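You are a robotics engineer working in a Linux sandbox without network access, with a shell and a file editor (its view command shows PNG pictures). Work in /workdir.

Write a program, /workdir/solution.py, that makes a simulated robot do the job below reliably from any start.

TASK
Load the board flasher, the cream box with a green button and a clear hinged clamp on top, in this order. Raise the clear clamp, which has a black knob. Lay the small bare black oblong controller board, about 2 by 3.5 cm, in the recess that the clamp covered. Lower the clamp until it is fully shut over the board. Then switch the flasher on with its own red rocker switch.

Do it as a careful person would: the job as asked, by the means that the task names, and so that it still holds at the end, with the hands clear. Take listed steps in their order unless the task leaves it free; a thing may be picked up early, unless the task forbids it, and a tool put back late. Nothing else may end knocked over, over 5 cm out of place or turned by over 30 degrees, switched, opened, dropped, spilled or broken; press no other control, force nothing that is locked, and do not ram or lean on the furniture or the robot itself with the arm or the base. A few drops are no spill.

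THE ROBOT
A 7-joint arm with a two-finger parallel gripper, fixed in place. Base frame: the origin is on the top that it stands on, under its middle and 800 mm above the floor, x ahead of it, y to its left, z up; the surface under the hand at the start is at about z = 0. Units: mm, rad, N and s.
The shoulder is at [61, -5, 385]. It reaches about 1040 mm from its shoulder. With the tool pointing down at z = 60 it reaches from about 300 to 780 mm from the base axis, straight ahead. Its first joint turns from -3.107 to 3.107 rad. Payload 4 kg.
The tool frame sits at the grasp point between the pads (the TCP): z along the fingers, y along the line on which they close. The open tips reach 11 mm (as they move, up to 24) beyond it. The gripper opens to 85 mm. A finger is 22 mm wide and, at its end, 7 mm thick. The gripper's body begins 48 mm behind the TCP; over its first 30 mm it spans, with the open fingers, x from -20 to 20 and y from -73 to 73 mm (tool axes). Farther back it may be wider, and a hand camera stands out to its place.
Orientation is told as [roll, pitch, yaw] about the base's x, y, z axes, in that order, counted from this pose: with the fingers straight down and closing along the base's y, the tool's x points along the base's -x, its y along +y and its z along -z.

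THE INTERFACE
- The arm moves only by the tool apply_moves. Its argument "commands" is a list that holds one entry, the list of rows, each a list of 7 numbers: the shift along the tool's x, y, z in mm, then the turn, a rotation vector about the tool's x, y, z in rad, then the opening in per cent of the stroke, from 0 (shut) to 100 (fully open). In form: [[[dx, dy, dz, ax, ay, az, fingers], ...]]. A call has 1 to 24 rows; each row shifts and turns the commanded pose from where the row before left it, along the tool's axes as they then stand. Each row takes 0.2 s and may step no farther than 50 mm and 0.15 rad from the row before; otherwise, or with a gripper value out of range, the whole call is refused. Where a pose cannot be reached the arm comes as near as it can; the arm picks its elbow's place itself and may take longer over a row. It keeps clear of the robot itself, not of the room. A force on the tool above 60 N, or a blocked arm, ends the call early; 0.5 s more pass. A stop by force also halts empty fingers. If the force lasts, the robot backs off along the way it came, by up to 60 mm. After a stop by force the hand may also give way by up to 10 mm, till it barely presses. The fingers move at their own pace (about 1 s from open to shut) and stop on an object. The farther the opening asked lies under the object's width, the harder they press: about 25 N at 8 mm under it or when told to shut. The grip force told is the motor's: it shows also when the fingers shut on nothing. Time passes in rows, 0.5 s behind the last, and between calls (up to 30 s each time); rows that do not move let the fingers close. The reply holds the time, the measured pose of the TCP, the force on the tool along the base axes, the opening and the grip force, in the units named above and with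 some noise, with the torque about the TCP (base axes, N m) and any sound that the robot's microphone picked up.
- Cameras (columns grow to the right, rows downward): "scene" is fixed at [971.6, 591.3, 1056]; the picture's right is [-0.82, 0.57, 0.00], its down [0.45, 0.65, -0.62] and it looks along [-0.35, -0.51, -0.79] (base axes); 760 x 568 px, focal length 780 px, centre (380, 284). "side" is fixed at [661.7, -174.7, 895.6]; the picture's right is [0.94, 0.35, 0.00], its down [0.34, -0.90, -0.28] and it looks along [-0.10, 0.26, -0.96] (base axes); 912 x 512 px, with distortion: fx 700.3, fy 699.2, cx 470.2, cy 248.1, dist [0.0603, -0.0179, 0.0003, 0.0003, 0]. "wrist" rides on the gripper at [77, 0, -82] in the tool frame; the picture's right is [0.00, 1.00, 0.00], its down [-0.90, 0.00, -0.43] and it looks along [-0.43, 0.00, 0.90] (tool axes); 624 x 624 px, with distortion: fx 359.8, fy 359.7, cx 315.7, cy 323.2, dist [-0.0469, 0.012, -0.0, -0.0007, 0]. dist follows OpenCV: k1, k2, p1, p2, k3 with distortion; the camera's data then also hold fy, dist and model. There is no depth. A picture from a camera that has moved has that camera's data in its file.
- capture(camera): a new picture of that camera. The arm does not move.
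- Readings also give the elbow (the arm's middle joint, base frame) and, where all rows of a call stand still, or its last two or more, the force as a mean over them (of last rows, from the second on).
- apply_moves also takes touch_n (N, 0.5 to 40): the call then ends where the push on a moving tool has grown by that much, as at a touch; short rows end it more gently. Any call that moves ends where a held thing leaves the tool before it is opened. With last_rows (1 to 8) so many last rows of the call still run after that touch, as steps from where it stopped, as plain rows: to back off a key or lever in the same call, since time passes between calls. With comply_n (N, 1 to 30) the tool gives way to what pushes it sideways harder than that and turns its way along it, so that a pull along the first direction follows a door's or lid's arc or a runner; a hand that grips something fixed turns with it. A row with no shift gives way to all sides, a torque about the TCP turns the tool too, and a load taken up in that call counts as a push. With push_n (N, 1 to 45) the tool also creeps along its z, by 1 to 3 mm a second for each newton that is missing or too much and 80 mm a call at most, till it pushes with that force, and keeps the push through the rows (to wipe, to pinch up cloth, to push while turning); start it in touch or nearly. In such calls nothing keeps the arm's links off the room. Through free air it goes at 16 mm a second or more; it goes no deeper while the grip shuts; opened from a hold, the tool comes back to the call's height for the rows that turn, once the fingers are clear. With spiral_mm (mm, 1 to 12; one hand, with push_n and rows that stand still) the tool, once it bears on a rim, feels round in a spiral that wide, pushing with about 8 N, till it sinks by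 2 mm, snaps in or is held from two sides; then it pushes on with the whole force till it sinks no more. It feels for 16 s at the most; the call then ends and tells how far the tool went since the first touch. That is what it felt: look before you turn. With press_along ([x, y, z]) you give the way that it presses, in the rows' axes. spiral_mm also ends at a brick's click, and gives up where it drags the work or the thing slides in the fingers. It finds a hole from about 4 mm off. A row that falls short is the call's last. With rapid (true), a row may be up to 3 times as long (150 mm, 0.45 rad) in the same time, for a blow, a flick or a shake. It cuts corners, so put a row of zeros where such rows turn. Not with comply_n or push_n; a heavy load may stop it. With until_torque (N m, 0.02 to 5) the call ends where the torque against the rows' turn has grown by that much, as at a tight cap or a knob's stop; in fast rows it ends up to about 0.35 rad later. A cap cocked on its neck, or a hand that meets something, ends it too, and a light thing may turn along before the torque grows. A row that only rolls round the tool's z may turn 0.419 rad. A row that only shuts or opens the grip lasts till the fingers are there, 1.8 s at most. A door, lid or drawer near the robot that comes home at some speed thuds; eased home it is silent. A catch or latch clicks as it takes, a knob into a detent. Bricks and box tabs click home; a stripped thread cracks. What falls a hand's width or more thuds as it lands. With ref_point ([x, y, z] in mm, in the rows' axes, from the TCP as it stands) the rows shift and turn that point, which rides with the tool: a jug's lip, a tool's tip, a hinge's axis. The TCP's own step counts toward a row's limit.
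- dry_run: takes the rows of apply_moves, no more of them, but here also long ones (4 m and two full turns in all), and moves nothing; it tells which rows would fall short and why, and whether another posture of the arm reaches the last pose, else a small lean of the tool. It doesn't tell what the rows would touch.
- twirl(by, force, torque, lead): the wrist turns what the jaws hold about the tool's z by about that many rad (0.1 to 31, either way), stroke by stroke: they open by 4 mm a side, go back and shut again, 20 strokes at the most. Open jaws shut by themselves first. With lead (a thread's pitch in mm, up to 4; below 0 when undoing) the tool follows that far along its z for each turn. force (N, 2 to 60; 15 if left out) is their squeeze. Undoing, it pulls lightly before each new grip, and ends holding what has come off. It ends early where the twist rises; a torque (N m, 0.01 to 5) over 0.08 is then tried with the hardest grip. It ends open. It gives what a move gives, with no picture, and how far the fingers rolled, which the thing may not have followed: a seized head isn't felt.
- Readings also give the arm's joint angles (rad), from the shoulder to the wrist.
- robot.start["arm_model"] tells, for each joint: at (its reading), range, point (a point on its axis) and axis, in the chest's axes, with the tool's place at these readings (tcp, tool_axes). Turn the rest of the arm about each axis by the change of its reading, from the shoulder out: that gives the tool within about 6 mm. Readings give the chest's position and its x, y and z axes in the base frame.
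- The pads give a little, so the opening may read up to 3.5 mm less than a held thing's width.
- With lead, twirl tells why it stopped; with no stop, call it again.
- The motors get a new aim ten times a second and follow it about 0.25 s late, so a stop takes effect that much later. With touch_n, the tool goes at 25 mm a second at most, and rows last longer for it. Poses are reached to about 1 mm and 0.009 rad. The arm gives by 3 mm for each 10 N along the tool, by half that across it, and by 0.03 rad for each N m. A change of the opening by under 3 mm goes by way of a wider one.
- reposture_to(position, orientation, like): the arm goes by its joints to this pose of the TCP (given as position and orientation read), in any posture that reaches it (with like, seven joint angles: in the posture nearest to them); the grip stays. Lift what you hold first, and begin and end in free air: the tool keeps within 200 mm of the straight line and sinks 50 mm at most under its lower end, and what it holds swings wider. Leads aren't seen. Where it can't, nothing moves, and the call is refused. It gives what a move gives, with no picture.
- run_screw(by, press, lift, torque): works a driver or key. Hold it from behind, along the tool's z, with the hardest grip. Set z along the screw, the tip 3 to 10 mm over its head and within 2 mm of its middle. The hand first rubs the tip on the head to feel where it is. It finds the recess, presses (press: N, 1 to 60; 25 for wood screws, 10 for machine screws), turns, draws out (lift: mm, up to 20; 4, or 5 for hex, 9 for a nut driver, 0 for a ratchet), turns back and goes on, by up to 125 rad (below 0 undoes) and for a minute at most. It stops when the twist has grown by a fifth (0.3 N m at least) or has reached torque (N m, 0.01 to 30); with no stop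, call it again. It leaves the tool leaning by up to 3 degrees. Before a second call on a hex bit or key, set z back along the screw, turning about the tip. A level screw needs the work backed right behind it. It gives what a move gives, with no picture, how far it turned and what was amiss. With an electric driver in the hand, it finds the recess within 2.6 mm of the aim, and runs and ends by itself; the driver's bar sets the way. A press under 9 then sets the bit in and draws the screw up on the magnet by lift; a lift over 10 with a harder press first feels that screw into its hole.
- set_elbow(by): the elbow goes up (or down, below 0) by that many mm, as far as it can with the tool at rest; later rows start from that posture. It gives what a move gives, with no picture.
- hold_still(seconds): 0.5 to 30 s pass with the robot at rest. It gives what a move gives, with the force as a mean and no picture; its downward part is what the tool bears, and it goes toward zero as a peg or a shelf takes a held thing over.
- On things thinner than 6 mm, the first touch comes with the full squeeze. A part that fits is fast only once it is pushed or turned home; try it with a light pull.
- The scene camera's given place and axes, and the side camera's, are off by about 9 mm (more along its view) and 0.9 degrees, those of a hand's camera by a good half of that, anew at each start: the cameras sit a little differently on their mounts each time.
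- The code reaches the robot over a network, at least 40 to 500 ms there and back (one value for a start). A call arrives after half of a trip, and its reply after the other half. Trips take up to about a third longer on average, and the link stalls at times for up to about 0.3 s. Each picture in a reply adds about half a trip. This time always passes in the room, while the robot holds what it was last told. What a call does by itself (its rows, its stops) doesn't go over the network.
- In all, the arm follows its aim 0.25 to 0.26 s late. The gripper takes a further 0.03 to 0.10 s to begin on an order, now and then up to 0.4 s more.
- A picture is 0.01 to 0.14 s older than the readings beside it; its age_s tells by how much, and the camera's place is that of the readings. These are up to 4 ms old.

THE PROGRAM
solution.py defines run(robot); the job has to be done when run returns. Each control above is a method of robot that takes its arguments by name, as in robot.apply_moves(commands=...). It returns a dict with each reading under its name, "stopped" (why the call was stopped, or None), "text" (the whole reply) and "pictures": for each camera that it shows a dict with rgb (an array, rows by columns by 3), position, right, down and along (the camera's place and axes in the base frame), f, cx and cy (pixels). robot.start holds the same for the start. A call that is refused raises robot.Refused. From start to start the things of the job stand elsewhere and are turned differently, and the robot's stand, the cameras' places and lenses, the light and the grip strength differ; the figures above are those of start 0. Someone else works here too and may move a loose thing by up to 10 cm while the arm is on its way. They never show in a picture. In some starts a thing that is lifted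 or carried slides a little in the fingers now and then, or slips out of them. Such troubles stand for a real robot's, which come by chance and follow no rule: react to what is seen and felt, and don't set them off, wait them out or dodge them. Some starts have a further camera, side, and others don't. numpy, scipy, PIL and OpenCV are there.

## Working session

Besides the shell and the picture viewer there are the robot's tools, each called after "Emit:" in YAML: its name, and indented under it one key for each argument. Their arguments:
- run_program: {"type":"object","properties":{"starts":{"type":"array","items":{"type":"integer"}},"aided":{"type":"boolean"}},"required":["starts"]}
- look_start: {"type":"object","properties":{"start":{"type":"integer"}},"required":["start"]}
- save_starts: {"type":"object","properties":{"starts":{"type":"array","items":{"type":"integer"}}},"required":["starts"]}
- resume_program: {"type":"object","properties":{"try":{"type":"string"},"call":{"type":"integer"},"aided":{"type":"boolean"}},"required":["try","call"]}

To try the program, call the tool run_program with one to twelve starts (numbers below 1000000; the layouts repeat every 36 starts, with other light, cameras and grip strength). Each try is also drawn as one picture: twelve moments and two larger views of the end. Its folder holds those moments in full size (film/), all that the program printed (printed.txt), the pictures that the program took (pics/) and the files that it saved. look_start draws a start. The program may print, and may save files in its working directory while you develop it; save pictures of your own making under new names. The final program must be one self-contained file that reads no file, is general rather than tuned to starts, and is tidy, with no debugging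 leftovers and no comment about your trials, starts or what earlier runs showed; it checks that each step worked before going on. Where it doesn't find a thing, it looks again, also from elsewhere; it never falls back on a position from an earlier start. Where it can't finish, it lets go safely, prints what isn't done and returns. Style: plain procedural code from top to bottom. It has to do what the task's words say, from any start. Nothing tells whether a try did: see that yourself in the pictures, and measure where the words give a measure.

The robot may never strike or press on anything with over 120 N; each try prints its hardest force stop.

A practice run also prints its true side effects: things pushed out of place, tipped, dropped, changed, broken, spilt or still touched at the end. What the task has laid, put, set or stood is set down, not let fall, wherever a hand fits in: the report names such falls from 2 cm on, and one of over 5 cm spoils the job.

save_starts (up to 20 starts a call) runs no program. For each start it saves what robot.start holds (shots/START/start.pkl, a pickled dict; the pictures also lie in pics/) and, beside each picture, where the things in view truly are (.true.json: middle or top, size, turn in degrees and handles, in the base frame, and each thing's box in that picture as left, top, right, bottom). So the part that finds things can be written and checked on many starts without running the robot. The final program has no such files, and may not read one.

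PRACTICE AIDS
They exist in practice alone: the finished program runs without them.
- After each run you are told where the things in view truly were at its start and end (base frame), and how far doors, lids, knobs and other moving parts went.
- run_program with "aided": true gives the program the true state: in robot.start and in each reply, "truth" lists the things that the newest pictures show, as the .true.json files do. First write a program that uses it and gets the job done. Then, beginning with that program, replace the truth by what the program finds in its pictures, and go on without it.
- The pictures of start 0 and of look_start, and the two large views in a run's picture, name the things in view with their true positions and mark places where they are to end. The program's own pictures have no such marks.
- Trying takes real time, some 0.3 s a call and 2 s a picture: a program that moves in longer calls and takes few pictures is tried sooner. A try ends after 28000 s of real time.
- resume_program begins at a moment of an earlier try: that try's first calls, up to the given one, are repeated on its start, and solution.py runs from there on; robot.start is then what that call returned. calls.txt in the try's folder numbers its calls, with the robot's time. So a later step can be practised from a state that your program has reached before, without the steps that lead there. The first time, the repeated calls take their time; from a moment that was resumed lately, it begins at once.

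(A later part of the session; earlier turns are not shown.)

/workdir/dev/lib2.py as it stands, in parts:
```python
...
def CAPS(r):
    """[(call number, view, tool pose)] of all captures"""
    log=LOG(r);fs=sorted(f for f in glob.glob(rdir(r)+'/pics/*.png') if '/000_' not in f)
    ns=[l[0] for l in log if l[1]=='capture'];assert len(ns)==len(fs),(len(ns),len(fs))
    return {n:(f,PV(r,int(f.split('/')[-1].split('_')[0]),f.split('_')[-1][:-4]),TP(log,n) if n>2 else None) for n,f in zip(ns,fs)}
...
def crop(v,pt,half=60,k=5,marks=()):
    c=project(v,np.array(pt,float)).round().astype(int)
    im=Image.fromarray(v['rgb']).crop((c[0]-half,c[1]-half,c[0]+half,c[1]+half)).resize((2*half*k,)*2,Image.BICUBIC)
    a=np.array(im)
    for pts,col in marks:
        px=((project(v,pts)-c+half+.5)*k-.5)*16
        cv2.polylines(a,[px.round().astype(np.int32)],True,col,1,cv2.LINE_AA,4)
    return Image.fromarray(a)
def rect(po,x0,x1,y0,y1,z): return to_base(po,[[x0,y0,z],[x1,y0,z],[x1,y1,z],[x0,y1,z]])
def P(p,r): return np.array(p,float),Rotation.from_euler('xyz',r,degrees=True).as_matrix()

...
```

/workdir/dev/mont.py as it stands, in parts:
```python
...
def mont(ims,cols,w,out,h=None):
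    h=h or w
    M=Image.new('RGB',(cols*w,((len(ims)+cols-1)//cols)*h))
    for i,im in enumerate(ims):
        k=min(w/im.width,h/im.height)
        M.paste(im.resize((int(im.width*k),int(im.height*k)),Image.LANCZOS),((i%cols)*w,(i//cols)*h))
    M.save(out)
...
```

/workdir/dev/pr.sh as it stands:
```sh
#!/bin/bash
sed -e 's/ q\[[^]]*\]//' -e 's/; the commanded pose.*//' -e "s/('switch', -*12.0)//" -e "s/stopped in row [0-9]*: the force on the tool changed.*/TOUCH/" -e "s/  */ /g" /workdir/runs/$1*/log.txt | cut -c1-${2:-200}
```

```bash
cd /workdir && ls runs runs/010_start25* && ls runs/010_start25*/pics && dev/pr.sh 010_start25 170 | head -150; cat dev/truth.py dev/mont.py dev/x3.py
```

```text
runs:
003_start26
004_start21
005_start24
006_start24
007_start26
008_start0
009_start0
010_start25
010_start3
010_start30
010_start5

runs/010_start25:
calls.txt
film
film.png
log.pkl
log.txt
pics
printed.txt
snap.pkl
solution.py
000_scene.json
000_scene.png
000_side.json
000_side.png
000_wrist.json
000_wrist.png
001_scene.json
001_scene.png
002_side.json
002_side.png
006_wrist.json
006_wrist.png
009_wrist.json
009_wrist.png
011_wrist.json
011_wrist.png
013_wrist.json
013_wrist.png
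016_wrist.json
016_wrist.png
019_wrist.json
019_wrist.png
028_wrist.json
028_wrist.png
030_wrist.json
030_wrist.png
033_wrist.json
033_wrist.png
034_scene.json
034_scene.png
035_side.json
035_side.png
038_wrist.json
038_wrist.png
042_wrist.json
042_wrist.png
048_wrist.json
048_wrist.png
051_wrist.json
051_wrist.png
053_wrist.json
053_wrist.png
065_wrist.json
065_wrist.png
067_wrist.json
067_wrist.png
071_wrist.json
071_wrist.png
081_wrist.json
081_wrist.png
083_wrist.json
083_wrist.png
086_wrist.json
086_wrist.png
088_wrist.json
088_wrist.png
095_wrist.json
095_wrist.png
>> raise_clamp
>> find_flasher
 #1 capture ('clamp', -0.0) ('board', -45.0, 0, [538.0, -70.0, 7.0], [5.0, 9.0]) ('nest', [895.0, -28.0, 45.0], 38.0) 
 #2 capture ('clamp', -0.0) ('board', -45.0, 0, [538.0, -70.0, 7.0], [5.0, 9.0]) ('nest', [895.0, -28.0, 45.0], 38.0) 
 = spot_flasher (0.931 [881.18 -44.26 0. ] rpy [ 0. 0. 36.])
 #3 t6.2 [813.7, -1.4, 192.0] [0.248, 0.009, -1.634] F[0.4, 0.3, 0.0] w85.0 
 #4 t7.6 [863.4, -24.3, 159.1] [0.283, 0.075, -1.876] F[0.2, 0.4, 1.3] w85.0 
 #5 capture ('clamp', -0.0) ('board', -45.0, 0, [538.0, -70.0, 7.0], [5.0, 9.0]) ('nest', [895.0, -28.0, 45.0], 38.0) 
 #6 t11.3 [859.2, -41.7, 238.5] [0.002, 0.443, 3.096] F[-0.08, -0.26, -0.06] w85.0 
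 #7 capture ('clamp', -0.0) ('board', -45.0, 0, [538.0, -70.0, 7.0], [5.0, 9.0]) ('nest', [895.0, -28.0, 45.0], 38.0) 
 #8 t13.6 [825.3, -38.5, 142.8] [-0.003, 0.749, 3.093] F[0.1, 0.7, 0.3] w85.0 
 #9 capture ('clamp', -0.0) ('board', -45.0, 0, [538.0, -70.0, 7.0], [5.0, 9.0]) ('nest', [895.0, -28.0, 45.0], 38.0) 
 #10 t15.9 [858.5, -40.6, 129.1] [-0.002, 0.442, 3.095] F[-0.8, -0.4, 0.6] w85.0 
 #11 capture ('clamp', -0.0) ('board', -45.0, 0, [538.0, -70.0, 7.0], [5.0, 9.0]) ('nest', [895.0, -28.0, 45.0], 38.0) 
 #12 t20.1 [862.4, -58.3, 156.9] [-0.279, 0.077, 1.782] F[0.2, -0.1, 0.2] w85.0 
 #13 capture ('clamp', -0.0) ('board', -45.0, 0, [538.0, -70.0, 7.0], [5.0, 9.0]) ('nest', [895.0, -28.0, 45.0], 38.0) 
 = calibrate_mount True
 = fit_flasher ([881.33 -39.68 0.03] rpy [ 0. 0. 38.] 0.347)
 = spot_flasher (0.904 [894.88 -28.54 0. ] rpy [ 0. 0. 39.])
 = fit_flasher ([895.4 -28.66 0.09] rpy [ 0. 0. 38.] 0.995)
 = clamp_angle (-0.009 1.210)
>> swing_clamp
 #14 t28.1 [904.7, -45.7, 115.5] [-0.201, 0.454, 2.145] F[0.1, 0.4, -0.8] w30.2 
 #15 capture ('clamp', -0.0) ('board', -45.0, 0, [538.0, -70.0, 7.0], [5.0, 9.0]) ('nest', [895.0, -28.0, 45.0], 38.0) 
 = fit_flasher ([894.95 -29.08 0.09] rpy [ 0. 0. 38.2] 0.698)
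 #16 t31.3 [905.2, -45.6, 86.7] [-0.202, 0.456, 2.145] F[0.1, -0.1, 2.8] w30.2 
 #17 t33.1 [905.1, -46.0, 86.4] [-0.202, 0.456, 2.145] F[-0.75, -0.83, 2.2] w13.6 
 #18 t38.3 [845.3, 32.3, 140.4] [-0.187, 0.121, 2.213] F[3.9, -0.6, 1.0] w13.6 
 #19 t39.7 [844.0, 31.8, 138.9] [-0.181, 0.11, 2.213] F[0.32, 0.16, 0.17] w27.3 
 #20 t40.9 [843.7, 31.7, 174.5] [-0.181, 0.11, 2.213] F[-0.2, 0.2, -0.7] w27.3 
>> find_flasher
 #21 t45.9 [868.2, 10.6, 202.3] [0.307, 0.117, -1.949] F[0.63, -0.03, -0.32] w85.3 
 #22 capture ('clamp', 102.5) ('board', -45.0, 0, [538.0, -70.0, 7.0], [5.0, 9.0]) ('nest', [892.0, -27.0, 45.0], 36.0) 
 #23 t49.4 [874.0, -25.3, 237.8] [0.0, 0.44, 3.115] F[0.21, -0.18, -0.06] w85.3 
 #24 capture ('clamp', 102.5) ('board', -45.0, 0, [538.0, -70.0, 7.0], [5.0, 9.0]) ('nest', [892.0, -27.0, 45.0], 36.0) 
 #25 t53.0 [866.7, -61.6, 203.2] [-0.309, 0.117, 1.895] F[0.05, -0.45, 0.01] w85.3 
 #26 capture ('clamp', 102.5) ('board', -45.0, 0, [538.0, -70.0, 7.0], [5.0, 9.0]) ('nest', [892.0, -27.0, 45.0], 36.0) 
 = fit_flasher ([892.38 -26.88 -0.06] rpy [ 0. 0. 36.1] 1.000)
 = clamp_angle (1.789 0.855)
>> seat_board
>> pick_board
 = grip_pitch 0.300
>> find_board
 #27 capture ('clamp', 102.5) ('board', -45.0, 0, [538.0, -70.0, 7.0], [5.0, 9.0]) ('nest', [892.0, -27.0, 45.0], 36.0) 
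 #28 capture ('clamp', 102.5) ('board', -45.0, 0, [538.0, -70.0, 7.0], [5.0, 9.0]) ('nest', [892.0, -27.0, 45.0], 36.0) 
 = spot_boards ((0.833 [529.84 -74.48 7. ] rpy [ 0. 0. -45.]) (0.675 [360.64 251.92 7. ] rpy [ 0. 0. -52.5]) (0.555 [426.64 328.72 7. ] rpy [ 0. 0. -127.5]))
 #29 t63.0 [540.5, -76.0, 192.6] [0.0, 0.197, 2.995] F[-0.6, -0.22, 0.14] w85.3 
 #30 capture ('clamp', 102.5) ('board', -45.0, 0, [538.0, -70.0, 7.0], [5.0, 9.0]) ('nest', [892.0, -27.0, 45.0], 36.0) 
 = spot_boards ((0.895 [537.13 -70.48 7. ] rpy [ 0. 0. -45.]))
 = fit_board ([537.39 -70.28 6.72] rpy [ 0.3 -1. -44.7] 0.883)
 #31 t72.9 [540.1, -67.4, 64.9] [0.003, 0.3, 0.789] F[-0.2, 0.1, 0.0] w25.4 
 #32 t73.7 [539.9, -66.9, 65.6] [0.002, 0.298, 0.789] F[0.09, 0.1, 0.42] w25.4 
 #33 capture ('clamp', 102.5) ('board', -45.0, 0, [538.0, -70.0, 7.0], [5.0, 9.0]) ('nest', [892.0, -27.0, 45.0], 36.0) 
 = spot_boards ((0.897 [536.99 -70.68 6.72] rpy [ 0. 0. -45.]))
 = fit_board ([537.32 -70.18 5.09] rpy [ 0.8 1.3 -44.6] 0.831)
 #34 t76.8 [539.6, -67.3, 35.3] [0.002, 0.298, 0.789] F[0.2, 0.2, -0.2] w25.4 
 #35 t78.4 [540.0, -67.3, 31.0] [0.002, 0.298, 0.789] F[-0.5, -0.9, 0.6] w25.4 TOUCH
 #36 t80.0 [540.0, -67.3, 31.4] [0.002, 0.298, 0.789] F[0.25, -0.18, 1.31] w17.5 
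 #37 t81.2 [539.3, -67.4, 55.7] [0.002, 0.298, 0.791] F[-0.4, -0.5, 0.1] w17.5 
 #38 capture ('clamp', 102.5) ('board', -45.0, 0, [537.0, -70.0, 32.0], [29.0, 34.0]) ('nest', [892.0, -27.0, 45.0], 36.0) 
 = fit_board ([536.03 -69.84 31.48] rpy [ 0.9 3.2 -44.4] 0.703)
 = board_in_hand [-3.26 0.56 24.34] rpy [-162. -2.9 -91.2]
>> lay_board
 #39 t86.4 [885.6, -25.0, 107.1] [-0.232, 0.302, 2.124] F[0.01, 0.12, 0.46] w17.5 
 #40 capture ('clamp', 102.5) ('board', 35.0, 13, [892.0, -25.0, 83.0], [79.0, 88.0]) ('nest', [892.0, -27.0, 45.0], 36.0) 
 = fit_flasher ([892.5 -27.27 -0.06] rpy [ 0. 0. 36.2] 0.792)
 = fit_flasher ([892.26 -26.87 -0.06] rpy [ 0. 0. 35.8] 0.531)
 = fit_board ([892.44 -25.43 83.49] rpy [ -1.2 -12.6 35.7] 0.646)
 = board_in_hand [-3.24 0.01 24.37] rpy [-163.5 -0.1 -90. ]
 #41 t88.7 [885.4, -26.4, 82.2] [-0.232, 0.283, 2.129] F[1.1, -0.2, -0.4] w17.5 
 #42 capture ('clamp', 102.5) ('board', 36.0, 13, [892.0, -26.0, 59.0], [54.0, 63.0]) ('nest', [892.0, -27.0, 45.0], 36.0) 
 = fit_flasher ([892.29 -26.78 -0.06] rpy [ 0. 0. 35.8] 0.562)
 = fit_board ([891.66 -26.33 58.47] rpy [ -0.2 -12.5 35.9] 0.669)
 = board_in_hand [-3.5 0.24 24.3 ] rpy [-163.6 -0.2 -90.2]
 #43 t90.3 [885.0, -25.7, 77.6] [-0.23, 0.292, 2.129] F[0.3, -0.1, -0.1] w17.5 
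 #44 t91.3 [886.3, -26.4, 77.5] [-0.232, 0.291, 2.129] F[0.3, 0.6, 0.2] w17.5 
 #45 t92.3 [886.2, -26.3, 77.5] [-0.23, 0.291, 2.129] F[0.2, 0.1, -0.7] w17.5 
 #46 t93.3 [885.6, -26.7, 78.9] [-0.23, 0.291, 2.129] F[0.3, 0.1, 0.1] w17.5 
 #47 t94.3 [886.5, -26.7, 78.6] [-0.23, 0.291, 2.129] F[-0.6, -0.7, -0.4] w17.5 
 #48 t95.3 [885.1, -27.0, 76.9] [-0.23, 0.291, 2.129] F[0.4, -1.0, 0.2] w17.5 
 #49 t96.3 [886.0, -26.8, 78.3] [-0.23, 0.291, 2.129] F[0.0, -0.9, 0.6] w17.5 
 = line_up None
 = lined up [-0.05 -0.13 54.65] rpy [ -0.7 -12.3 0.2]
 #50 t97.7 [886.3, -26.2, 78.6] [-0.229, 0.297, 2.13] F[0.31, 0.0, 0.18] w25.2 
 #51 t98.9 [886.7, -25.7, 118.6] [-0.231, 0.297, 2.13] F[0.0, 1.4, -0.1] w25.2 
 #52 capture ('clamp', 102.5) ('board', 36.0, 0, [892.0, -26.0, 48.0], [45.0, 50.0]) ('nest', [892.0, -27.0, 45.0], 36.0) 
 #53 t100.3 [836.2, -61.7, 118.0] [-0.231, 0.297, 2.13] F[-1.4, 0.4, 0.4] w25.2 
 #54 capture ('clamp', 102.5) ('board', 36.0, 0, [892.0, -26.0, 48.0], [45.0, 50.0]) ('nest', [892.0, -27.0, 45.0], 36.0) 
 #55 t101.9 [886.5, -26.3, 119.2] [-0.231, 0.297, 2.13] F[-0.4, 0.7, 0.3] w25.2 
 = fit_flasher ([891.97 -26.96 1.09] rpy [ 0. 0. 36.1] 0.589)
 = spot_boards ((0.775 [892.57 -27.16 47.99] rpy [ 0. 0. 37.5]))
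 = fit_board ([892.45 -26.5 46.22] rpy [ 1.5 2.5 36.4] 0.811)
 = fit_board ([892.34 -26.91 48.23] rpy [-0.9 2. 36. ] 0.783)
 = board_on_flasher [ 0.32 -0.18 47.14] rpy [-0.9 2. -0.1]
 = is_seated True
>> lower_clamp
>> swing_clamp
 #56 t105.5 [843.6, 33.2, 171.1] [-0.199, 0.086, 2.183] F[-0.1, 0.4, 0.1] w30.1 
 #57 capture ('clamp', 102.5) ('board', 36.0, 0, [892.0, -26.0, 48.0], [45.0, 50.0]) ('nest', [892.0, -27.0, 45.0], 36.0) 
 = fit_flasher ([892.11 -26.75 1.09] rpy [ 0. 0. 36.] 0.990)
 #58 t108.1 [843.9, 33.1, 140.9] [-0.199, 0.086, 2.183] F[0.1, 0.3, 0.0] w30.1 
 #59 t109.9 [844.0, 33.4, 141.1] [-0.199, 0.086, 2.185] F[0.48, 0.54, 0.38] w13.6 
 #60 t115.1 [901.4, -44.0, 90.6] [-0.223, 0.409, 2.108] F[2.7, -1.1, 3.4] w13.6 
 #61 t116.3 [901.7, -44.4, 89.1] [-0.223, 0.405, 2.108] F[1.9, -0.8, 5.1] w13.6 
 #62 t118.1 [901.7, -44.5, 89.1] [-0.223, 0.404, 2.107] F[0.25, 0.01, -0.2] w27.9 heard: click
 #63 t119.3 [901.1, -43.7, 118.4] [-0.216, 0.412, 2.11] F[1.1, 0.3, 0.7] w27.9 
>> find_flasher
 #64 t124.5 [864.6, 13.3, 203.6] [0.309, 0.117, -1.944] F[-0.33, -0.02, 0.16] w84.9 
 #65 capture ('clamp', -0.0) ('board', 37.0, 0, [894.0, -30.0, 48.0], [45.0, 50.0]) ('nest', [894.0, -30.0, 45.0], 37.0) 
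 #66 t128.0 [869.7, -23.7, 239.3] [0.002, 0.44, 3.121] F[-0.15, -0.29, 0.5] w84.9 
 #67 capture ('clamp', -0.0) ('board', 37.0, 0, [894.0, -30.0, 48.0], [45.0, 50.0]) ('nest', [894.0, -30.0, 45.0], 37.0) 
 #68 t131.6 [863.7, -59.7, 203.4] [-0.311, 0.122, 1.904] F[0.02, -0.3, 0.21] w84.9 
 #69 capture ('clamp', -0.0) ('board', 37.0, 0, [894.0, -30.0, 48.0], [45.0, 50.0]) ('nest', [894.0, -30.0, 45.0], 37.0) 
 = fit_flasher ([894.58 -30.16 0.19] rpy [ 0. 0. 37.3] 0.992)
 = clamp_angle (-0.009 1.199)
>> switch_on
 #70 t134.2 [920.5, -122.4, 113.2] [-0.532, 0.192, 2.114] F[0.0, -1.0, -0.2] w84.9 
 #71 capture ('clamp', -0.0) ('board', 37.0, 0, [894.0, -30.0, 48.0], [45.0, 50.0]) ('nest', [894.0, -30.0, 45.0], 37.0) 
 = fit_flasher ([894.2 -31.35 0.19] rpy [ 0. 0. 38.] 0.845)
 = display_is_lit False
 #72 t136.6 [920.4, -122.7, 112.8] [-0.532, 0.192, 2.114] F[-0.1, -0.02, 0.09] w0.0 
 #73 t138.0 [920.5, -123.4, 78.1] [-0.532, 0.192, 2.114] F[-0.3, 0.3, 0.7] w0.0 
 #74 t140.2 [919.9, -122.1, 52.4] [-0.532, 0.192, 2.114] F[0.8, 0.3, -0.8] w0.0 
 #75 t142.6 [913.8, -114.6, 54.1] [-0.534, 0.196, 2.11] F[0.4, -4.7, 1.2] w0.0 heard: click
 #76 t144.6 [920.3, -121.9, 112.8] [-0.532, 0.192, 2.113] F[0.7, 0.1, -0.6] w0.0 
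 #77 capture ('clamp', -0.0) ('board', 36.0, 0, [893.0, -28.0, 48.0], [45.0, 50.0]) ('nest', [893.0, -28.0, 45.0], 36.0) 
 = display_is_lit True
>> let_go
 #78 t146.3 [920.4, -122.0, 113.0] [-0.532, 0.192, 2.113] F[0.14, 0.04, 0.05] w27.9 
 #79 t147.9 [920.7, -121.7, 173.8] [-0.532, 0.192, 2.113] F[-0.2, 0.3, -0.3] w27.9 
mount [ 0.44 1.23 -6.31 -0. 0. -0. ] cpu 25.164529154
import json,glob,pickle,numpy as np
def truth(s):
    T={}
    for f in sorted(glob.glob(f'/workdir/shots/{s}/pics/*.true.json')):
        for t in json.load(open(f))['things']:
            T.setdefault(t['name'],t)
    return T
def start(s): return pickle.load(open(f'/workdir/shots/{s}/start.pkl','rb'))
if __name__=='__main__':
  for s in range(36):
    T=truth(s); st=start(s)
    c=T.get('flasher clamp',{});b=T.get('controller board',{});n=T.get('flasher nest',{});w=T.get('flasher switch',{})
    print(s,'tcp',st['position'],st['orientation'],list(st['pictures']),st['chest position'])
    print('   clamp',c.get('handles'),c.get('pivot'),c.get('axis'),c.get('now'),c.get('shut_open'),'nest',n.get('top'),n.get('size'),n.get('yaw'))
    print('   board',b.get('centre'),b.get('size'),b.get('yaw'),b.get('tilt'),b.get('foot_top_z'),'sw',w.get('pivot'),w.get('handles'),w.get('now'))
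import sys,pickle,numpy as np
from PIL import Image
def load(f):
    if f.endswith('.pkl'):
        r=pickle.load(open(f,'rb'));return Image.fromarray(np.array(list(r['pictures'].values())[0]['rgb']))
    return Image.open(f).convert('RGB')
def mont(ims,cols,w,out,h=None):
    h=h or w
    M=Image.new('RGB',(cols*w,((len(ims)+cols-1)//cols)*h))
    for i,im in enumerate(ims):
        k=min(w/im.width,h/im.height)
        M.paste(im.resize((int(im.width*k),int(im.height*k)),Image.LANCZOS),((i%cols)*w,(i//cols)*h))
    M.save(out)
if __name__=='__main__':
    mont([load(f) for f in sys.argv[3:]],int(sys.argv[1]),int(sys.argv[2]),'/workdir/dev/z.png')

# ---------------------------------------------------------------- finding things

def bench_views():
    """Pictures of the bench, each with the place it is of: by the fixed cameras, then by the wrist's from all over."""
    cameras = [camera for camera in state["robot"].start["pictures"] if camera != "wrist"]
    views = [capture(camera) for camera in cameras]
    middle = on_level(views[0], views[0]["centre"], 0)[0] if state["flasher"] is None else state["flasher"][0]
    spots = [state["shoulder"] * [1, 1, 0] + reach * turn((azimuth(middle) + bearing) * EZ) @ EX
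             for reach, bearing in ((480, 0), (480, 0.5), (720, 0.35), (720, 0), (720, -0.35), (480, -0.5))]
    for view in views:
        yield view, spots[0], 400
    for spot in spots:
        yield look_at(spot, 340, 0, 0.3), spot, 240


def locate_flasher(views, guess):
    """The flasher's exact pose in these wrist views, or None if they don't show it well."""
    for score, pose in itertools.chain([(1.0, guess)], map(spot_flasher, views)):
        if score > 0.4:
            pose, share = fit_flasher(views, (pose[0] * [1, 1, 0], pose[1]), case_walls(), (6, 3, 1.5))
            if share > 0.55:
                return fit_flasher(views, pose, np.vstack([case_walls(), nest_walls()]), (1.5, 1))[0]
    return None


def inspect_flasher(guess, stances):
    """Look at the flasher from several sides and note its pose and the clamp's angle. Tells whether it was there."""
    views = [look_at(to_base(guess, [10, -5, TOP_Z]), *stance) for stance in stances]
    if not state["mount"].any() and not calibrate_mount(views):
        return False
    flasher = locate_flasher(views, guess)
    if flasher is not None:
        state["flasher"], state["clamp"] = flasher, clamp_angle(views, flasher)[0]
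    return flasher is not None


def find_flasher():
    stances = [(270, 1.2, 0.15), (300, 0, 0.44), (270, -1.2, 0.15)]
    if state["flasher"] is not None and inspect_flasher(state["flasher"], stances):
        return
    if not state["mount"].any():
        stances = [(220, 1.3, 0.15), (300, 0, 0.44), (220, 0, 0.75), (190, 0, 0.44), (220, -1.3, 0.15)]
    for view, _, _ in bench_views():
        score, guess = spot_flasher(view)
        if score > 0.4 and inspect_flasher(guess, stances):
            return
    raise Setback("the flasher was not found")


def approach(plan, height, opening=None, via=()):
    """Go to the planned pose by the flasher, until a picture from there shows that the flasher is where it was."""
    for _ in range(4):
        believed = state["flasher"]
        travel(plan(), height, opening, via)
        view = capture()
        seen = locate_flasher([view], believed)
        if seen is None:
            find_flasher()
        else:
            state["flasher"] = seen
            if np.linalg.norm(seen[0] - believed[0]) < 6 and np.linalg.norm(turn_vector(seen[1].T @ believed[1])) < 0.1:
                return view
        height, via = CLEAR_Z, ()
    raise Setback("the flasher could not be made out from near")


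def board_near(view, point, radius):
    """The board's pose if this wrist view shows it near the point, else None."""
    for z in (point[2], 7.0, SEAT[2], 25.0):
        score, pose = spot_boards(view, z, point, radius, 1)[0]
        if score > 0.6:
            pose, likeness = fit_board([view], pose, (4, 0.2))
            if likeness > 0.7:
                return pose
    return None


def find_board():
    """The board's pose as the wrist camera sees it; it is looked for where it last was, then all over the bench."""
    def places():
        if state["board"] is not None:
            yield state["board"]
        for view, spot, radius in bench_views():
            yield from (pose[0] for score, pose in spot_boards(view, 7.0, spot, radius, 3) if score > 0.66)

    for place in places():
        board = board_near(look_at(place, 290, 0, 0.2), place, 140)
        if board is not None:
            state["board"] = board[0]
            return board
    raise Setback("the board was not found")


# ---------------------------------------------------------------- the clamp

def knob_path(first, last):
    """Tool poses that carry the pinched knob from one angle of the clamp to another."""
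    flasher = state["flasher"]
    pitches = np.arange(-0.7, 0.5, 0.02)
    angles = np.linspace(first, last, 2 + int(abs(last - first) / 0.085))
    roll = max((choose_lean(knob_point(angle), TIP * EZ, pitches, 0, 2.0)[1] for angle in (first, last)), key=abs)
    open_pitch = choose_lean(knob_point(max(first, last)), TIP * EZ, pitches, 0, rolls=[roll])[0]
    pinch = np.array([np.clip(2.5 - 10 * open_pitch, 2.5, 5.5), 0, TIP - 4.5])
    poses = []
    for angle in angles:
        pitch = choose_lean(knob_point(angle), pinch, np.arange(-0.7, 0.5, 0.005), 0, rolls=[roll])[0]
        if angle - pitch < 2.12 or not poses:
            poses.append(placed(to_base(flasher, knob_point(angle)), hand_axes(flasher[1], pitch, roll), pinch))
    return poses


def swing_clamp(angle):
    """Pinch the knob, lead the clamp along its arc to that angle, let go and look at the result."""
    approach(lambda: shifted(knob_path(state["clamp"], angle)[0], 30 * EZ), CLEAR_Z, 30)
    path = knob_path(state["clamp"], angle)
    glide([shifted(path[0], 12 * EZ)])
    glide(path[:1], step=6.0)
    set_fingers(0)
    if abs(grip_width() - 2 * KNOB_RADIUS) < 3.5:
        move(path[1:])
    set_fingers(28)
    rise(35)
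    find_flasher()


def raise_clamp():
    find_flasher()
    for _ in range(3):
        if state["clamp"] < np.radians(80):
            swing_clamp(CLAMP_OPEN)
    if state["clamp"] < np.radians(80):
        raise Setback("the clamp did not come up")


def lower_clamp():
    for _ in range(3):
        swing_clamp(np.radians(-1.0))
        if state["clamp"] < np.radians(1.2):
            return
    raise Setback("the clamp did not shut")


# ---------------------------------------------------------------- the board

def low_corner(pitch):
    """The middle of the fingertips' lowest edge, in the tool frame."""
    return np.array([-np.sign(pitch) * FINGER_HALF_WIDTH, 0, TIP])


def grip_spot(pitch):
    """Where along the board the fingertips' lowest edge grips it."""
    return 7.0 if pitch > 0 else -3.0


def grip_pitch():
    """The thin board is gripped with the corners of leaning fingers, leaning as they will have to at the recess."""
    leans = []
    for pitches in (np.arange(-0.2, -0.6, -0.02), np.arange(0.2, 0.33, 0.02)):
        try:
            leans.append(choose_lean([0, grip_spot(pitches[0]), RIM_Z], low_corner(pitches[0]), pitches, -0.05))
        except Setback:
            pass
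    if not leans:
        raise Setback("the recess is out of reach")
    return min(leans, key=lambda lean: np.hypot(lean[0] + 0.05, 3 * lean[1]))[0]


def board_in_hand(view, expected):
    """The held board's pose in the tool frame."""
    if abs(grip_width() - BOARD_WIDTH) > 2.5:
        raise Setback("the board is not in the fingers")
    board, likeness = fit_board([view], compose(tool_pose(), expected), (0.2, 0.1))
    if likeness < 0.5:
        raise Setback("the board sits askew in the fingers")
    return compose(inverse(tool_pose()), board)


def pick_board(attempt):
    """Take the board by its long edges and lift it. Gives its pose in the tool frame."""
    pitch = grip_pitch()
    spot = np.array([0, (grip_spot(pitch), -9.0, 11.0)[attempt % 3], -BOARD_THICKNESS])

    def grasp():
        axes = hand_axes(turn(heading(board[1][:, 0]) * EZ), pitch, 0)
        return placed(to_base(board, spot), axes, low_corner(pitch))

    board = find_board()
    travel(shifted(grasp(), 35 * EZ), CLEAR_Z, 26)
    believed, board = board, board_near(capture(), board[0], 50)
    if board is None or np.linalg.norm(board[0] - believed[0]) > 12:
        raise Setback("the board is no longer where it was")
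    glide([shifted(grasp(), 6 * EZ)], step=15.0)
    if not feel(-12 * EZ, 4):
        raise Setback("the fingers found nothing under the board")
    state["picked_at"] = tool_pose()
    set_fingers(0)
    lying = compose(inverse(tool_pose()), board)
    lowest = to_local(lying, low_corner(pitch))[2] + BOARD_THICKNESS
    expected = (lying[0] + lowest * lying[1][:, 2]) * [1, 0, 1], lying[1]
    rise(25)
    return board_in_hand(capture(), expected)


def release_pose(held, gap):
    """The tool pose that holds the board square over the recess, fingers and board that far above the rim."""
    flasher = state["flasher"]
    level_pitch = np.arctan2(held[1][0, 2], -held[1][2, 2])
    pitch, roll = choose_lean([0, 0, RIM_Z + 2], held[0], np.arange(-0.7, 0.33, 0.01), level_pitch)
    axes = hand_axes(np.eye(3), pitch, roll)
    axes = turn((np.pi / 2 - heading(axes @ held[1][:, 1])) * EZ) @ axes
    signs = np.array(list(itertools.product((-1, 1), (-1, 1), (1,))))
    tips = signs * [FINGER_HALF_WIDTH, BOARD_WIDTH / 2 + FINGER_THICKNESS + 3, TIP]
    corners = to_base(held, signs * [BOARD_WIDTH / 2, BOARD_LENGTH / 2, -BOARD_THICKNESS])
    depth = -((np.vstack([tips, corners]) - held[0]) @ axes.T)[:, 2].min()
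    return compose(flasher, placed(np.array([0, 0, RIM_Z + gap + depth]), axes, held[0]))


def line_up(held):
    """The arm settles a little off each aim, so aim anew until the measured pose has the board over the recess."""
    goal = release_pose(held, 1.0)
    glide([goal], step=8.0)
    for attempt in range(40):
        now = tool_pose()
        miss = to_base(goal, held[0]) - to_base(now, held[0])
        spin = turn_vector(goal[1] @ now[1].T)
        across, along, up = np.abs(miss @ state["flasher"][1])
        if max(across + abs(spin[2]) * BOARD_LENGTH / 2, 0.8 * along, 0.25 * up) < 0.2 + 0.008 * attempt:
            return
        position, axes = state["command"]
        glide([placed(position + axes @ held[0] + 0.6 * miss, turn(0.4 * spin) @ axes, held[0])])


def board_on_flasher():
    """The board's pose in the flasher's frame from two views over the recess, or None if it isn't there."""
    position, axes = state["command"]
    sideways = state["flasher"][1][:, 0]
    views = [capture()]
    glide([(position + 60 * np.sign(sideways @ (state["shoulder"] - position)) * sideways, axes)])
    views.append(capture())
    glide([(position, axes)])
    state["flasher"] = fit_flasher(views, state["flasher"], nest_walls(), (1.5, 1))[0]
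    board = board_near(views[0], to_base(state["flasher"], SEAT), 45)
    if board is None:
        return None
    board, likeness = fit_board(views, board, (4, 0.4))
    return compose(inverse(state["flasher"]), board) if likeness > 0.6 else None


def is_seated(board):
    tilt = np.linalg.norm(board[1][:2, 2])
    return np.linalg.norm(board[0][:2]) < 1.6 and board[0][2] < SEAT[2] + 0.9 and tilt < 0.06 and board[1][1, 1] > 0.99


def ease_in(board):
    """Slide a board that rests on the rim into the recess, under the shut fingertips."""
    flasher = state["flasher"]
    spot = to_base(board, [0, -2, 0])
    pitch = grip_pitch()
    roll = choose_lean(spot, low_corner(pitch), [pitch], pitch)[1]
    tip = low_corner(pitch) + np.sign(roll) * min(abs(roll) * 50, 4.0) * EY
    above = placed(to_base(flasher, spot + 6 * EZ), hand_axes(flasher[1], pitch, roll), tip)
    glide([shifted(above, 25 * EZ)], 0)
    glide([above], step=10.0)
    if feel(-10 * EZ, 3):
        downhill = board[1][:, 2] * [1, 1, 0]
        slide = flasher[1] @ (0.8 * downhill / max(np.linalg.norm(downhill), 0.06) - board[0] * [1, 1, 0])
        now = state["command"]
        square = turn(-wrap(heading(board[1][:, 0])) * EZ) @ now[1]
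        move([], rest=3, push_n=4)
        state["command"] = tool_pose()
        move([placed(to_base(state["command"], tip) + slide, square, tip)], step=0.5, rest=2, push_n=4)
        state["command"] = tool_pose()
    rise(40)
    set_fingers(25)


def lay_board(attempt):
    held = pick_board(attempt)
    flasher = state["flasher"]
    side, behind, _ = to_local(flasher, tool_pose()[0])
    via = [to_base(flasher, [np.sign(side) * 110, -10, 0])] if behind > 0 else []
    state["board"] = None
    view = approach(lambda: release_pose(held, 35), 100.0, via=via)
    state["flasher"] = fit_flasher([view], state["flasher"], nest_walls(), (1.5, 1))[0]
    held = board_in_hand(view, held)
    glide([release_pose(held, 6)], step=15.0)
    held = board_in_hand(capture(), held)
    line_up(held)
    set_fingers(25)
    state["picked_at"], state["board"] = None, to_base(state["flasher"], SEAT)
    rise(40)
    board = board_on_flasher()
    if board is None or not is_seated(board):
        raise Setback("the board is not seated")


# ---------------------------------------------------------------- the rocker

def switch_on():
    edge = np.array([-FINGER_HALF_WIDTH, 0, TIP])
    spot = ROCKER + [0, -11, 6]

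    def ready():
        pitch, roll = choose_lean(spot, edge, np.arange(-0.6, 0.25, 0.02), -0.1, 1.0)
        return placed(to_base(state["flasher"], spot), hand_axes(state["flasher"][1], pitch, roll), edge)

    approach(lambda: shifted(ready(), 60 * EZ), CLEAR_Z, 0)
    glide([shifted(ready(), 12 * EZ)], step=20.0)
    glide([ready()], step=6.0)
    forward = state["flasher"][1][:, 1]
    feel(5 * forward, 8)
    for _ in range(5):
        feel(1.0 * forward, 8)
    glide([ready(), shifted(ready(), 60 * EZ)], step=20.0)
    set_fingers(60)
    capture()


# ---------------------------------------------------------------- the job

def let_go():
    """Put down the board if it is held, open the fingers and lift the hand clear."""
    if state["picked_at"] and grip_width() > 5:
        travel(shifted(state["picked_at"], 8 * EZ), CLEAR_Z)
        feel(-12 * EZ, 4)
        state["board"] = to_base(tool_pose(), TIP * EZ)
    state["picked_at"] = None
    set_fingers(max(28, grip_width()))
    move([shifted(state["command"], max(0.0, CLEAR_Z - state["command"][0][2]) * EZ)], step=20.0)


def run(robot):
    begin(robot)
    try:
        raise_clamp()
        for attempt in range(3):
            try:
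                lay_board(attempt)
                break
            except Setback as e:
                print(e)
                if 'seated' in str(e): break
                let_go()
        lower_clamp()
        switch_on()
        find_flasher()
    except Setback as setback:
        print("Not done:", setback)
    let_go()
def run(robot):
    _p(list(robot.start.keys()))
    st=_pk.load(open('/workdir/shots/0/start.pkl','rb'))
    robot.start['arm_model']=st['arm_model'];robot.start.setdefault('chest position',st['chest position'])
    begin(robot)
    state['mount']=_pk.load(open('/workdir/runs/008_start0/log.pkl','rb'))[1]
    state['opening']=25;state['flasher']=np.array([821.5,39.4,0]),turn(np.radians(-43.7)*EZ)
    b=board_on_flasher()
    for i in range(3):
        if is_seated(b):break
        ease_in(b);b=board_on_flasher()
```

View /workdir/start0/pics/000_scene.png

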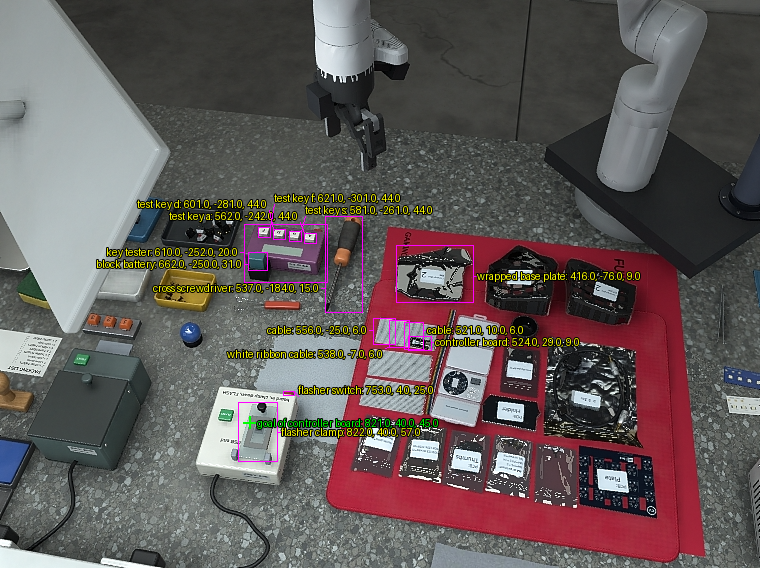

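```bash
cd /workdir/dev && cat > t13.py <<'E'
from lib2 import *
C=CAPS('010_start25')
ims=[]
b=P([537.32,-70.18,6.85],[0,0,-44.6])
for n in (30,33):
    v=C[n][1];v['tool']=C[n][2]
    ims.append(crop(v,b[0],50,6,[(rect(b,-8.9,8.9,-16.5,16.5,0),(0,255,0)),(rect(b,-4.4,4.4,10,17.5,3),(255,0,0))]))
v=C[38][1];ims.append(crop(v,[536.03,-69.84,31.48],75,4))
v=C[52][1];ims.append(crop(v,[892.3,-26.9,47],60,5))
mont(ims,2,600,'z.png')
E
python3 t13.py; python3 truth.py | grep board | head -40
```

```text
   board [524.0, 29.0, 9.0] [18.0, 34.0, 5.0] 39.0 0 [7.0, 11.0] sw [754.0, 4.0, 25.0] [[750.0, 1.0, 24.0]] -12.0
   board [538.0, -70.0, 7.0] [18.0, 34.0, 5.0] -45.0 0 [5.0, 9.0] sw [814.0, -62.0, 25.0] [[811.0, -66.0, 24.0]] -12.0
   board [538.0, -15.0, 9.0] [18.0, 34.0, 5.0] 124.0 0 [7.0, 11.0] sw [727.0, -34.0, 25.0] [[722.0, -36.0, 24.0]] -12.0
   board [480.0, 55.0, 9.0] [18.0, 34.0, 5.0] -45.0 0 [7.0, 11.0] sw [858.0, -46.0, 25.0] [[863.0, -47.0, 24.0]] -12.0
   board [361.0, 106.0, 7.0] [18.0, 34.0, 5.0] -45.0 0 [5.0, 9.0] sw [729.0, 116.0, 25.0] [[732.0, 113.0, 24.0]] -12.0
   board [535.0, -63.0, 7.0] [18.0, 34.0, 5.0] 23.0 0 [5.0, 9.0] sw [771.0, 70.0, 25.0] [[767.0, 67.0, 24.0]] -12.0
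   board [581.0, -35.0, 7.0] [18.0, 34.0, 5.0] 129.0 0 [5.0, 9.0] sw [803.0, 20.0, 25.0] [[799.0, 23.0, 24.0]] -12.0
   board [507.0, -33.0, 8.0] [18.0, 34.0, 5.0] 145.0 3 [5.0, 11.0] sw [820.0, -85.0, 25.0] [[823.0, -88.0, 24.0]] -12.0
   board [547.0, -71.0, 7.0] [18.0, 34.0, 5.0] 128.0 0 [5.0, 9.0] sw [784.0, 37.0, 25.0] [[781.0, 32.0, 24.0]] -12.0
   board [515.0, 33.0, 9.0] [18.0, 34.0, 5.0] 143.0 0 [7.0, 11.0] sw [726.0, 7.0, 25.0] [[722.0, 4.0, 24.0]] -12.0
   board [467.0, 0.0, 7.0] [18.0, 34.0, 5.0] -45.0 0 [5.0, 9.0] sw [830.0, -101.0, 25.0] [[832.0, -106.0, 24.0]] -12.0
   board [439.0, 34.0, 8.0] [18.0, 34.0, 5.0] -55.0 3 [5.0, 11.0] sw [713.0, -22.0, 25.0] [[710.0, -25.0, 24.0]] -12.0
   board [502.0, -35.0, 7.0] [18.0, 34.0, 5.0] -45.0 0 [5.0, 9.0] sw [782.0, -63.0, 25.0] [[786.0, -67.0, 24.0]] -12.0
   board [471.0, 60.0, 9.0] [18.0, 34.0, 5.0] 12.0 0 [7.0, 11.0] sw [720.0, -22.0, 25.0] [[720.0, -27.0, 24.0]] -12.0
   board [487.0, -10.0, 7.0] [18.0, 34.0, 5.0] -146.0 0 [5.0, 9.0] sw [803.0, -74.0, 25.0] [[807.0, -77.0, 24.0]] -12.0
   board [507.0, -38.0, 7.0] [18.0, 34.0, 5.0] -146.0 0 [5.0, 9.0] sw [739.0, -43.0, 25.0] [[735.0, -45.0, 24.0]] -12.0
   board [157.0, 370.0, 9.0] [18.0, 34.0, 5.0] -159.0 0 [7.0, 11.0] sw [428.0, 684.0, 26.0] [[428.0, 688.0, 25.0]] -12.0
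   board [454.0, 21.0, 8.0] [18.0, 34.0, 5.0] 118.0 3 [5.0, 11.0] sw [862.0, 69.0, 25.0] [[867.0, 67.0, 24.0]] -12.0
   board [468.0, 60.0, 9.0] [18.0, 34.0, 5.0] 72.0 0 [7.0, 11.0] sw [807.0, 34.0, 25.0] [[810.0, 30.0, 24.0]] -12.0
   board [543.0, 0.0, 8.0] [18.0, 34.0, 5.0] -30.0 5 [5.0, 11.0] sw [777.0, -45.0, 25.0] [[775.0, -50.0, 24.0]] -12.0
   board [502.0, -24.0, 7.0] [18.0, 34.0, 5.0] 35.0 0 [5.0, 9.0] sw [864.0, -138.0, 25.0] [[868.0, -142.0, 24.0]] -12.0
   board [499.0, -21.0, 7.0] [18.0, 34.0, 5.0] -138.0 0 [5.0, 9.0] sw [696.0, -66.0, 25.0] [[696.0, -71.0, 24.0]] -12.0
   board [467.0, 0.0, 7.0] [18.0, 34.0, 5.0] -45.0 0 [5.0, 9.0] sw [690.0, -34.0, 25.0] [[687.0, -37.0, 24.0]] -12.0
   board [497.0, 18.0, 9.0] [18.0, 34.0, 5.0] 20.0 0 [7.0, 11.0] sw [815.0, -114.0, 25.0] [[818.0, -118.0, 24.0]] -12.0
   board [502.0, -35.0, 7.0] [18.0, 34.0, 5.0] -45.0 0 [5.0, 9.0] sw [746.0, -115.0, 25.0] [[748.0, -119.0, 24.0]] -12.0
   board [538.0, -70.0, 7.0] [18.0, 34.0, 5.0] -45.0 0 [5.0, 9.0] sw [920.0, -101.0, 25.0] [[923.0, -105.0, 24.0]] -12.0
   board [502.0, -35.0, 7.0] [18.0, 34.0, 5.0] -45.0 0 [5.0, 9.0] sw [730.0, 22.0, 25.0] [[725.0, 22.0, 24.0]] -12.0
   board [502.0, -35.0, 7.0] [18.0, 34.0, 5.0] -45.0 0 [5.0, 9.0] sw [753.0, -28.0, 25.0] [[749.0, -31.0, 24.0]] -12.0
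   board [538.0, -23.0, 9.0] [18.0, 34.0, 5.0] -83.0 0 [7.0, 11.0] sw [784.0, -149.0, 25.0] [[787.0, -153.0, 24.0]] -12.0
   board [513.0, 17.0, 9.0] [18.0, 34.0, 5.0] 32.0 0 [7.0, 11.0] sw [867.0, -95.0, 25.0] [[870.0, -99.0, 24.0]] -12.0
   board [595.0, -87.0, 8.0] [18.0, 34.0, 5.0] -42.0 6 [5.0, 11.0] sw [850.0, 119.0, 25.0] [[847.0, 122.0, 24.0]] -12.0
   board [531.0, -63.0, 7.0] [18.0, 34.0, 5.0] -123.0 0 [5.0, 9.0] sw [870.0, -141.0, 25.0] [[873.0, -145.0, 24.0]] -12.0
   board [580.0, 54.0, 9.0] [18.0, 34.0, 5.0] -85.0 0 [7.0, 11.0] sw [681.0, -340.0, 26.0] [[685.0, -342.0, 24.0]] -12.0
   board [470.0, 0.0, 7.0] [18.0, 34.0, 5.0] -142.0 0 [5.0, 9.0] sw [726.0, -79.0, 25.0] [[724.0, -84.0, 24.0]] -12.0
   board [543.0, -75.0, 7.0] [18.0, 34.0, 5.0] 27.0 0 [5.0, 9.0] sw [747.0, -111.0, 25.0] [[747.0, -116.0, 24.0]] -12.0
   board [475.0, 64.0, 9.0] [18.0, 34.0, 5.0] 96.0 0 [7.0, 11.0] sw [811.0, 1.0, 25.0] [[812.0, -4.0, 24.0]] -12.0
```

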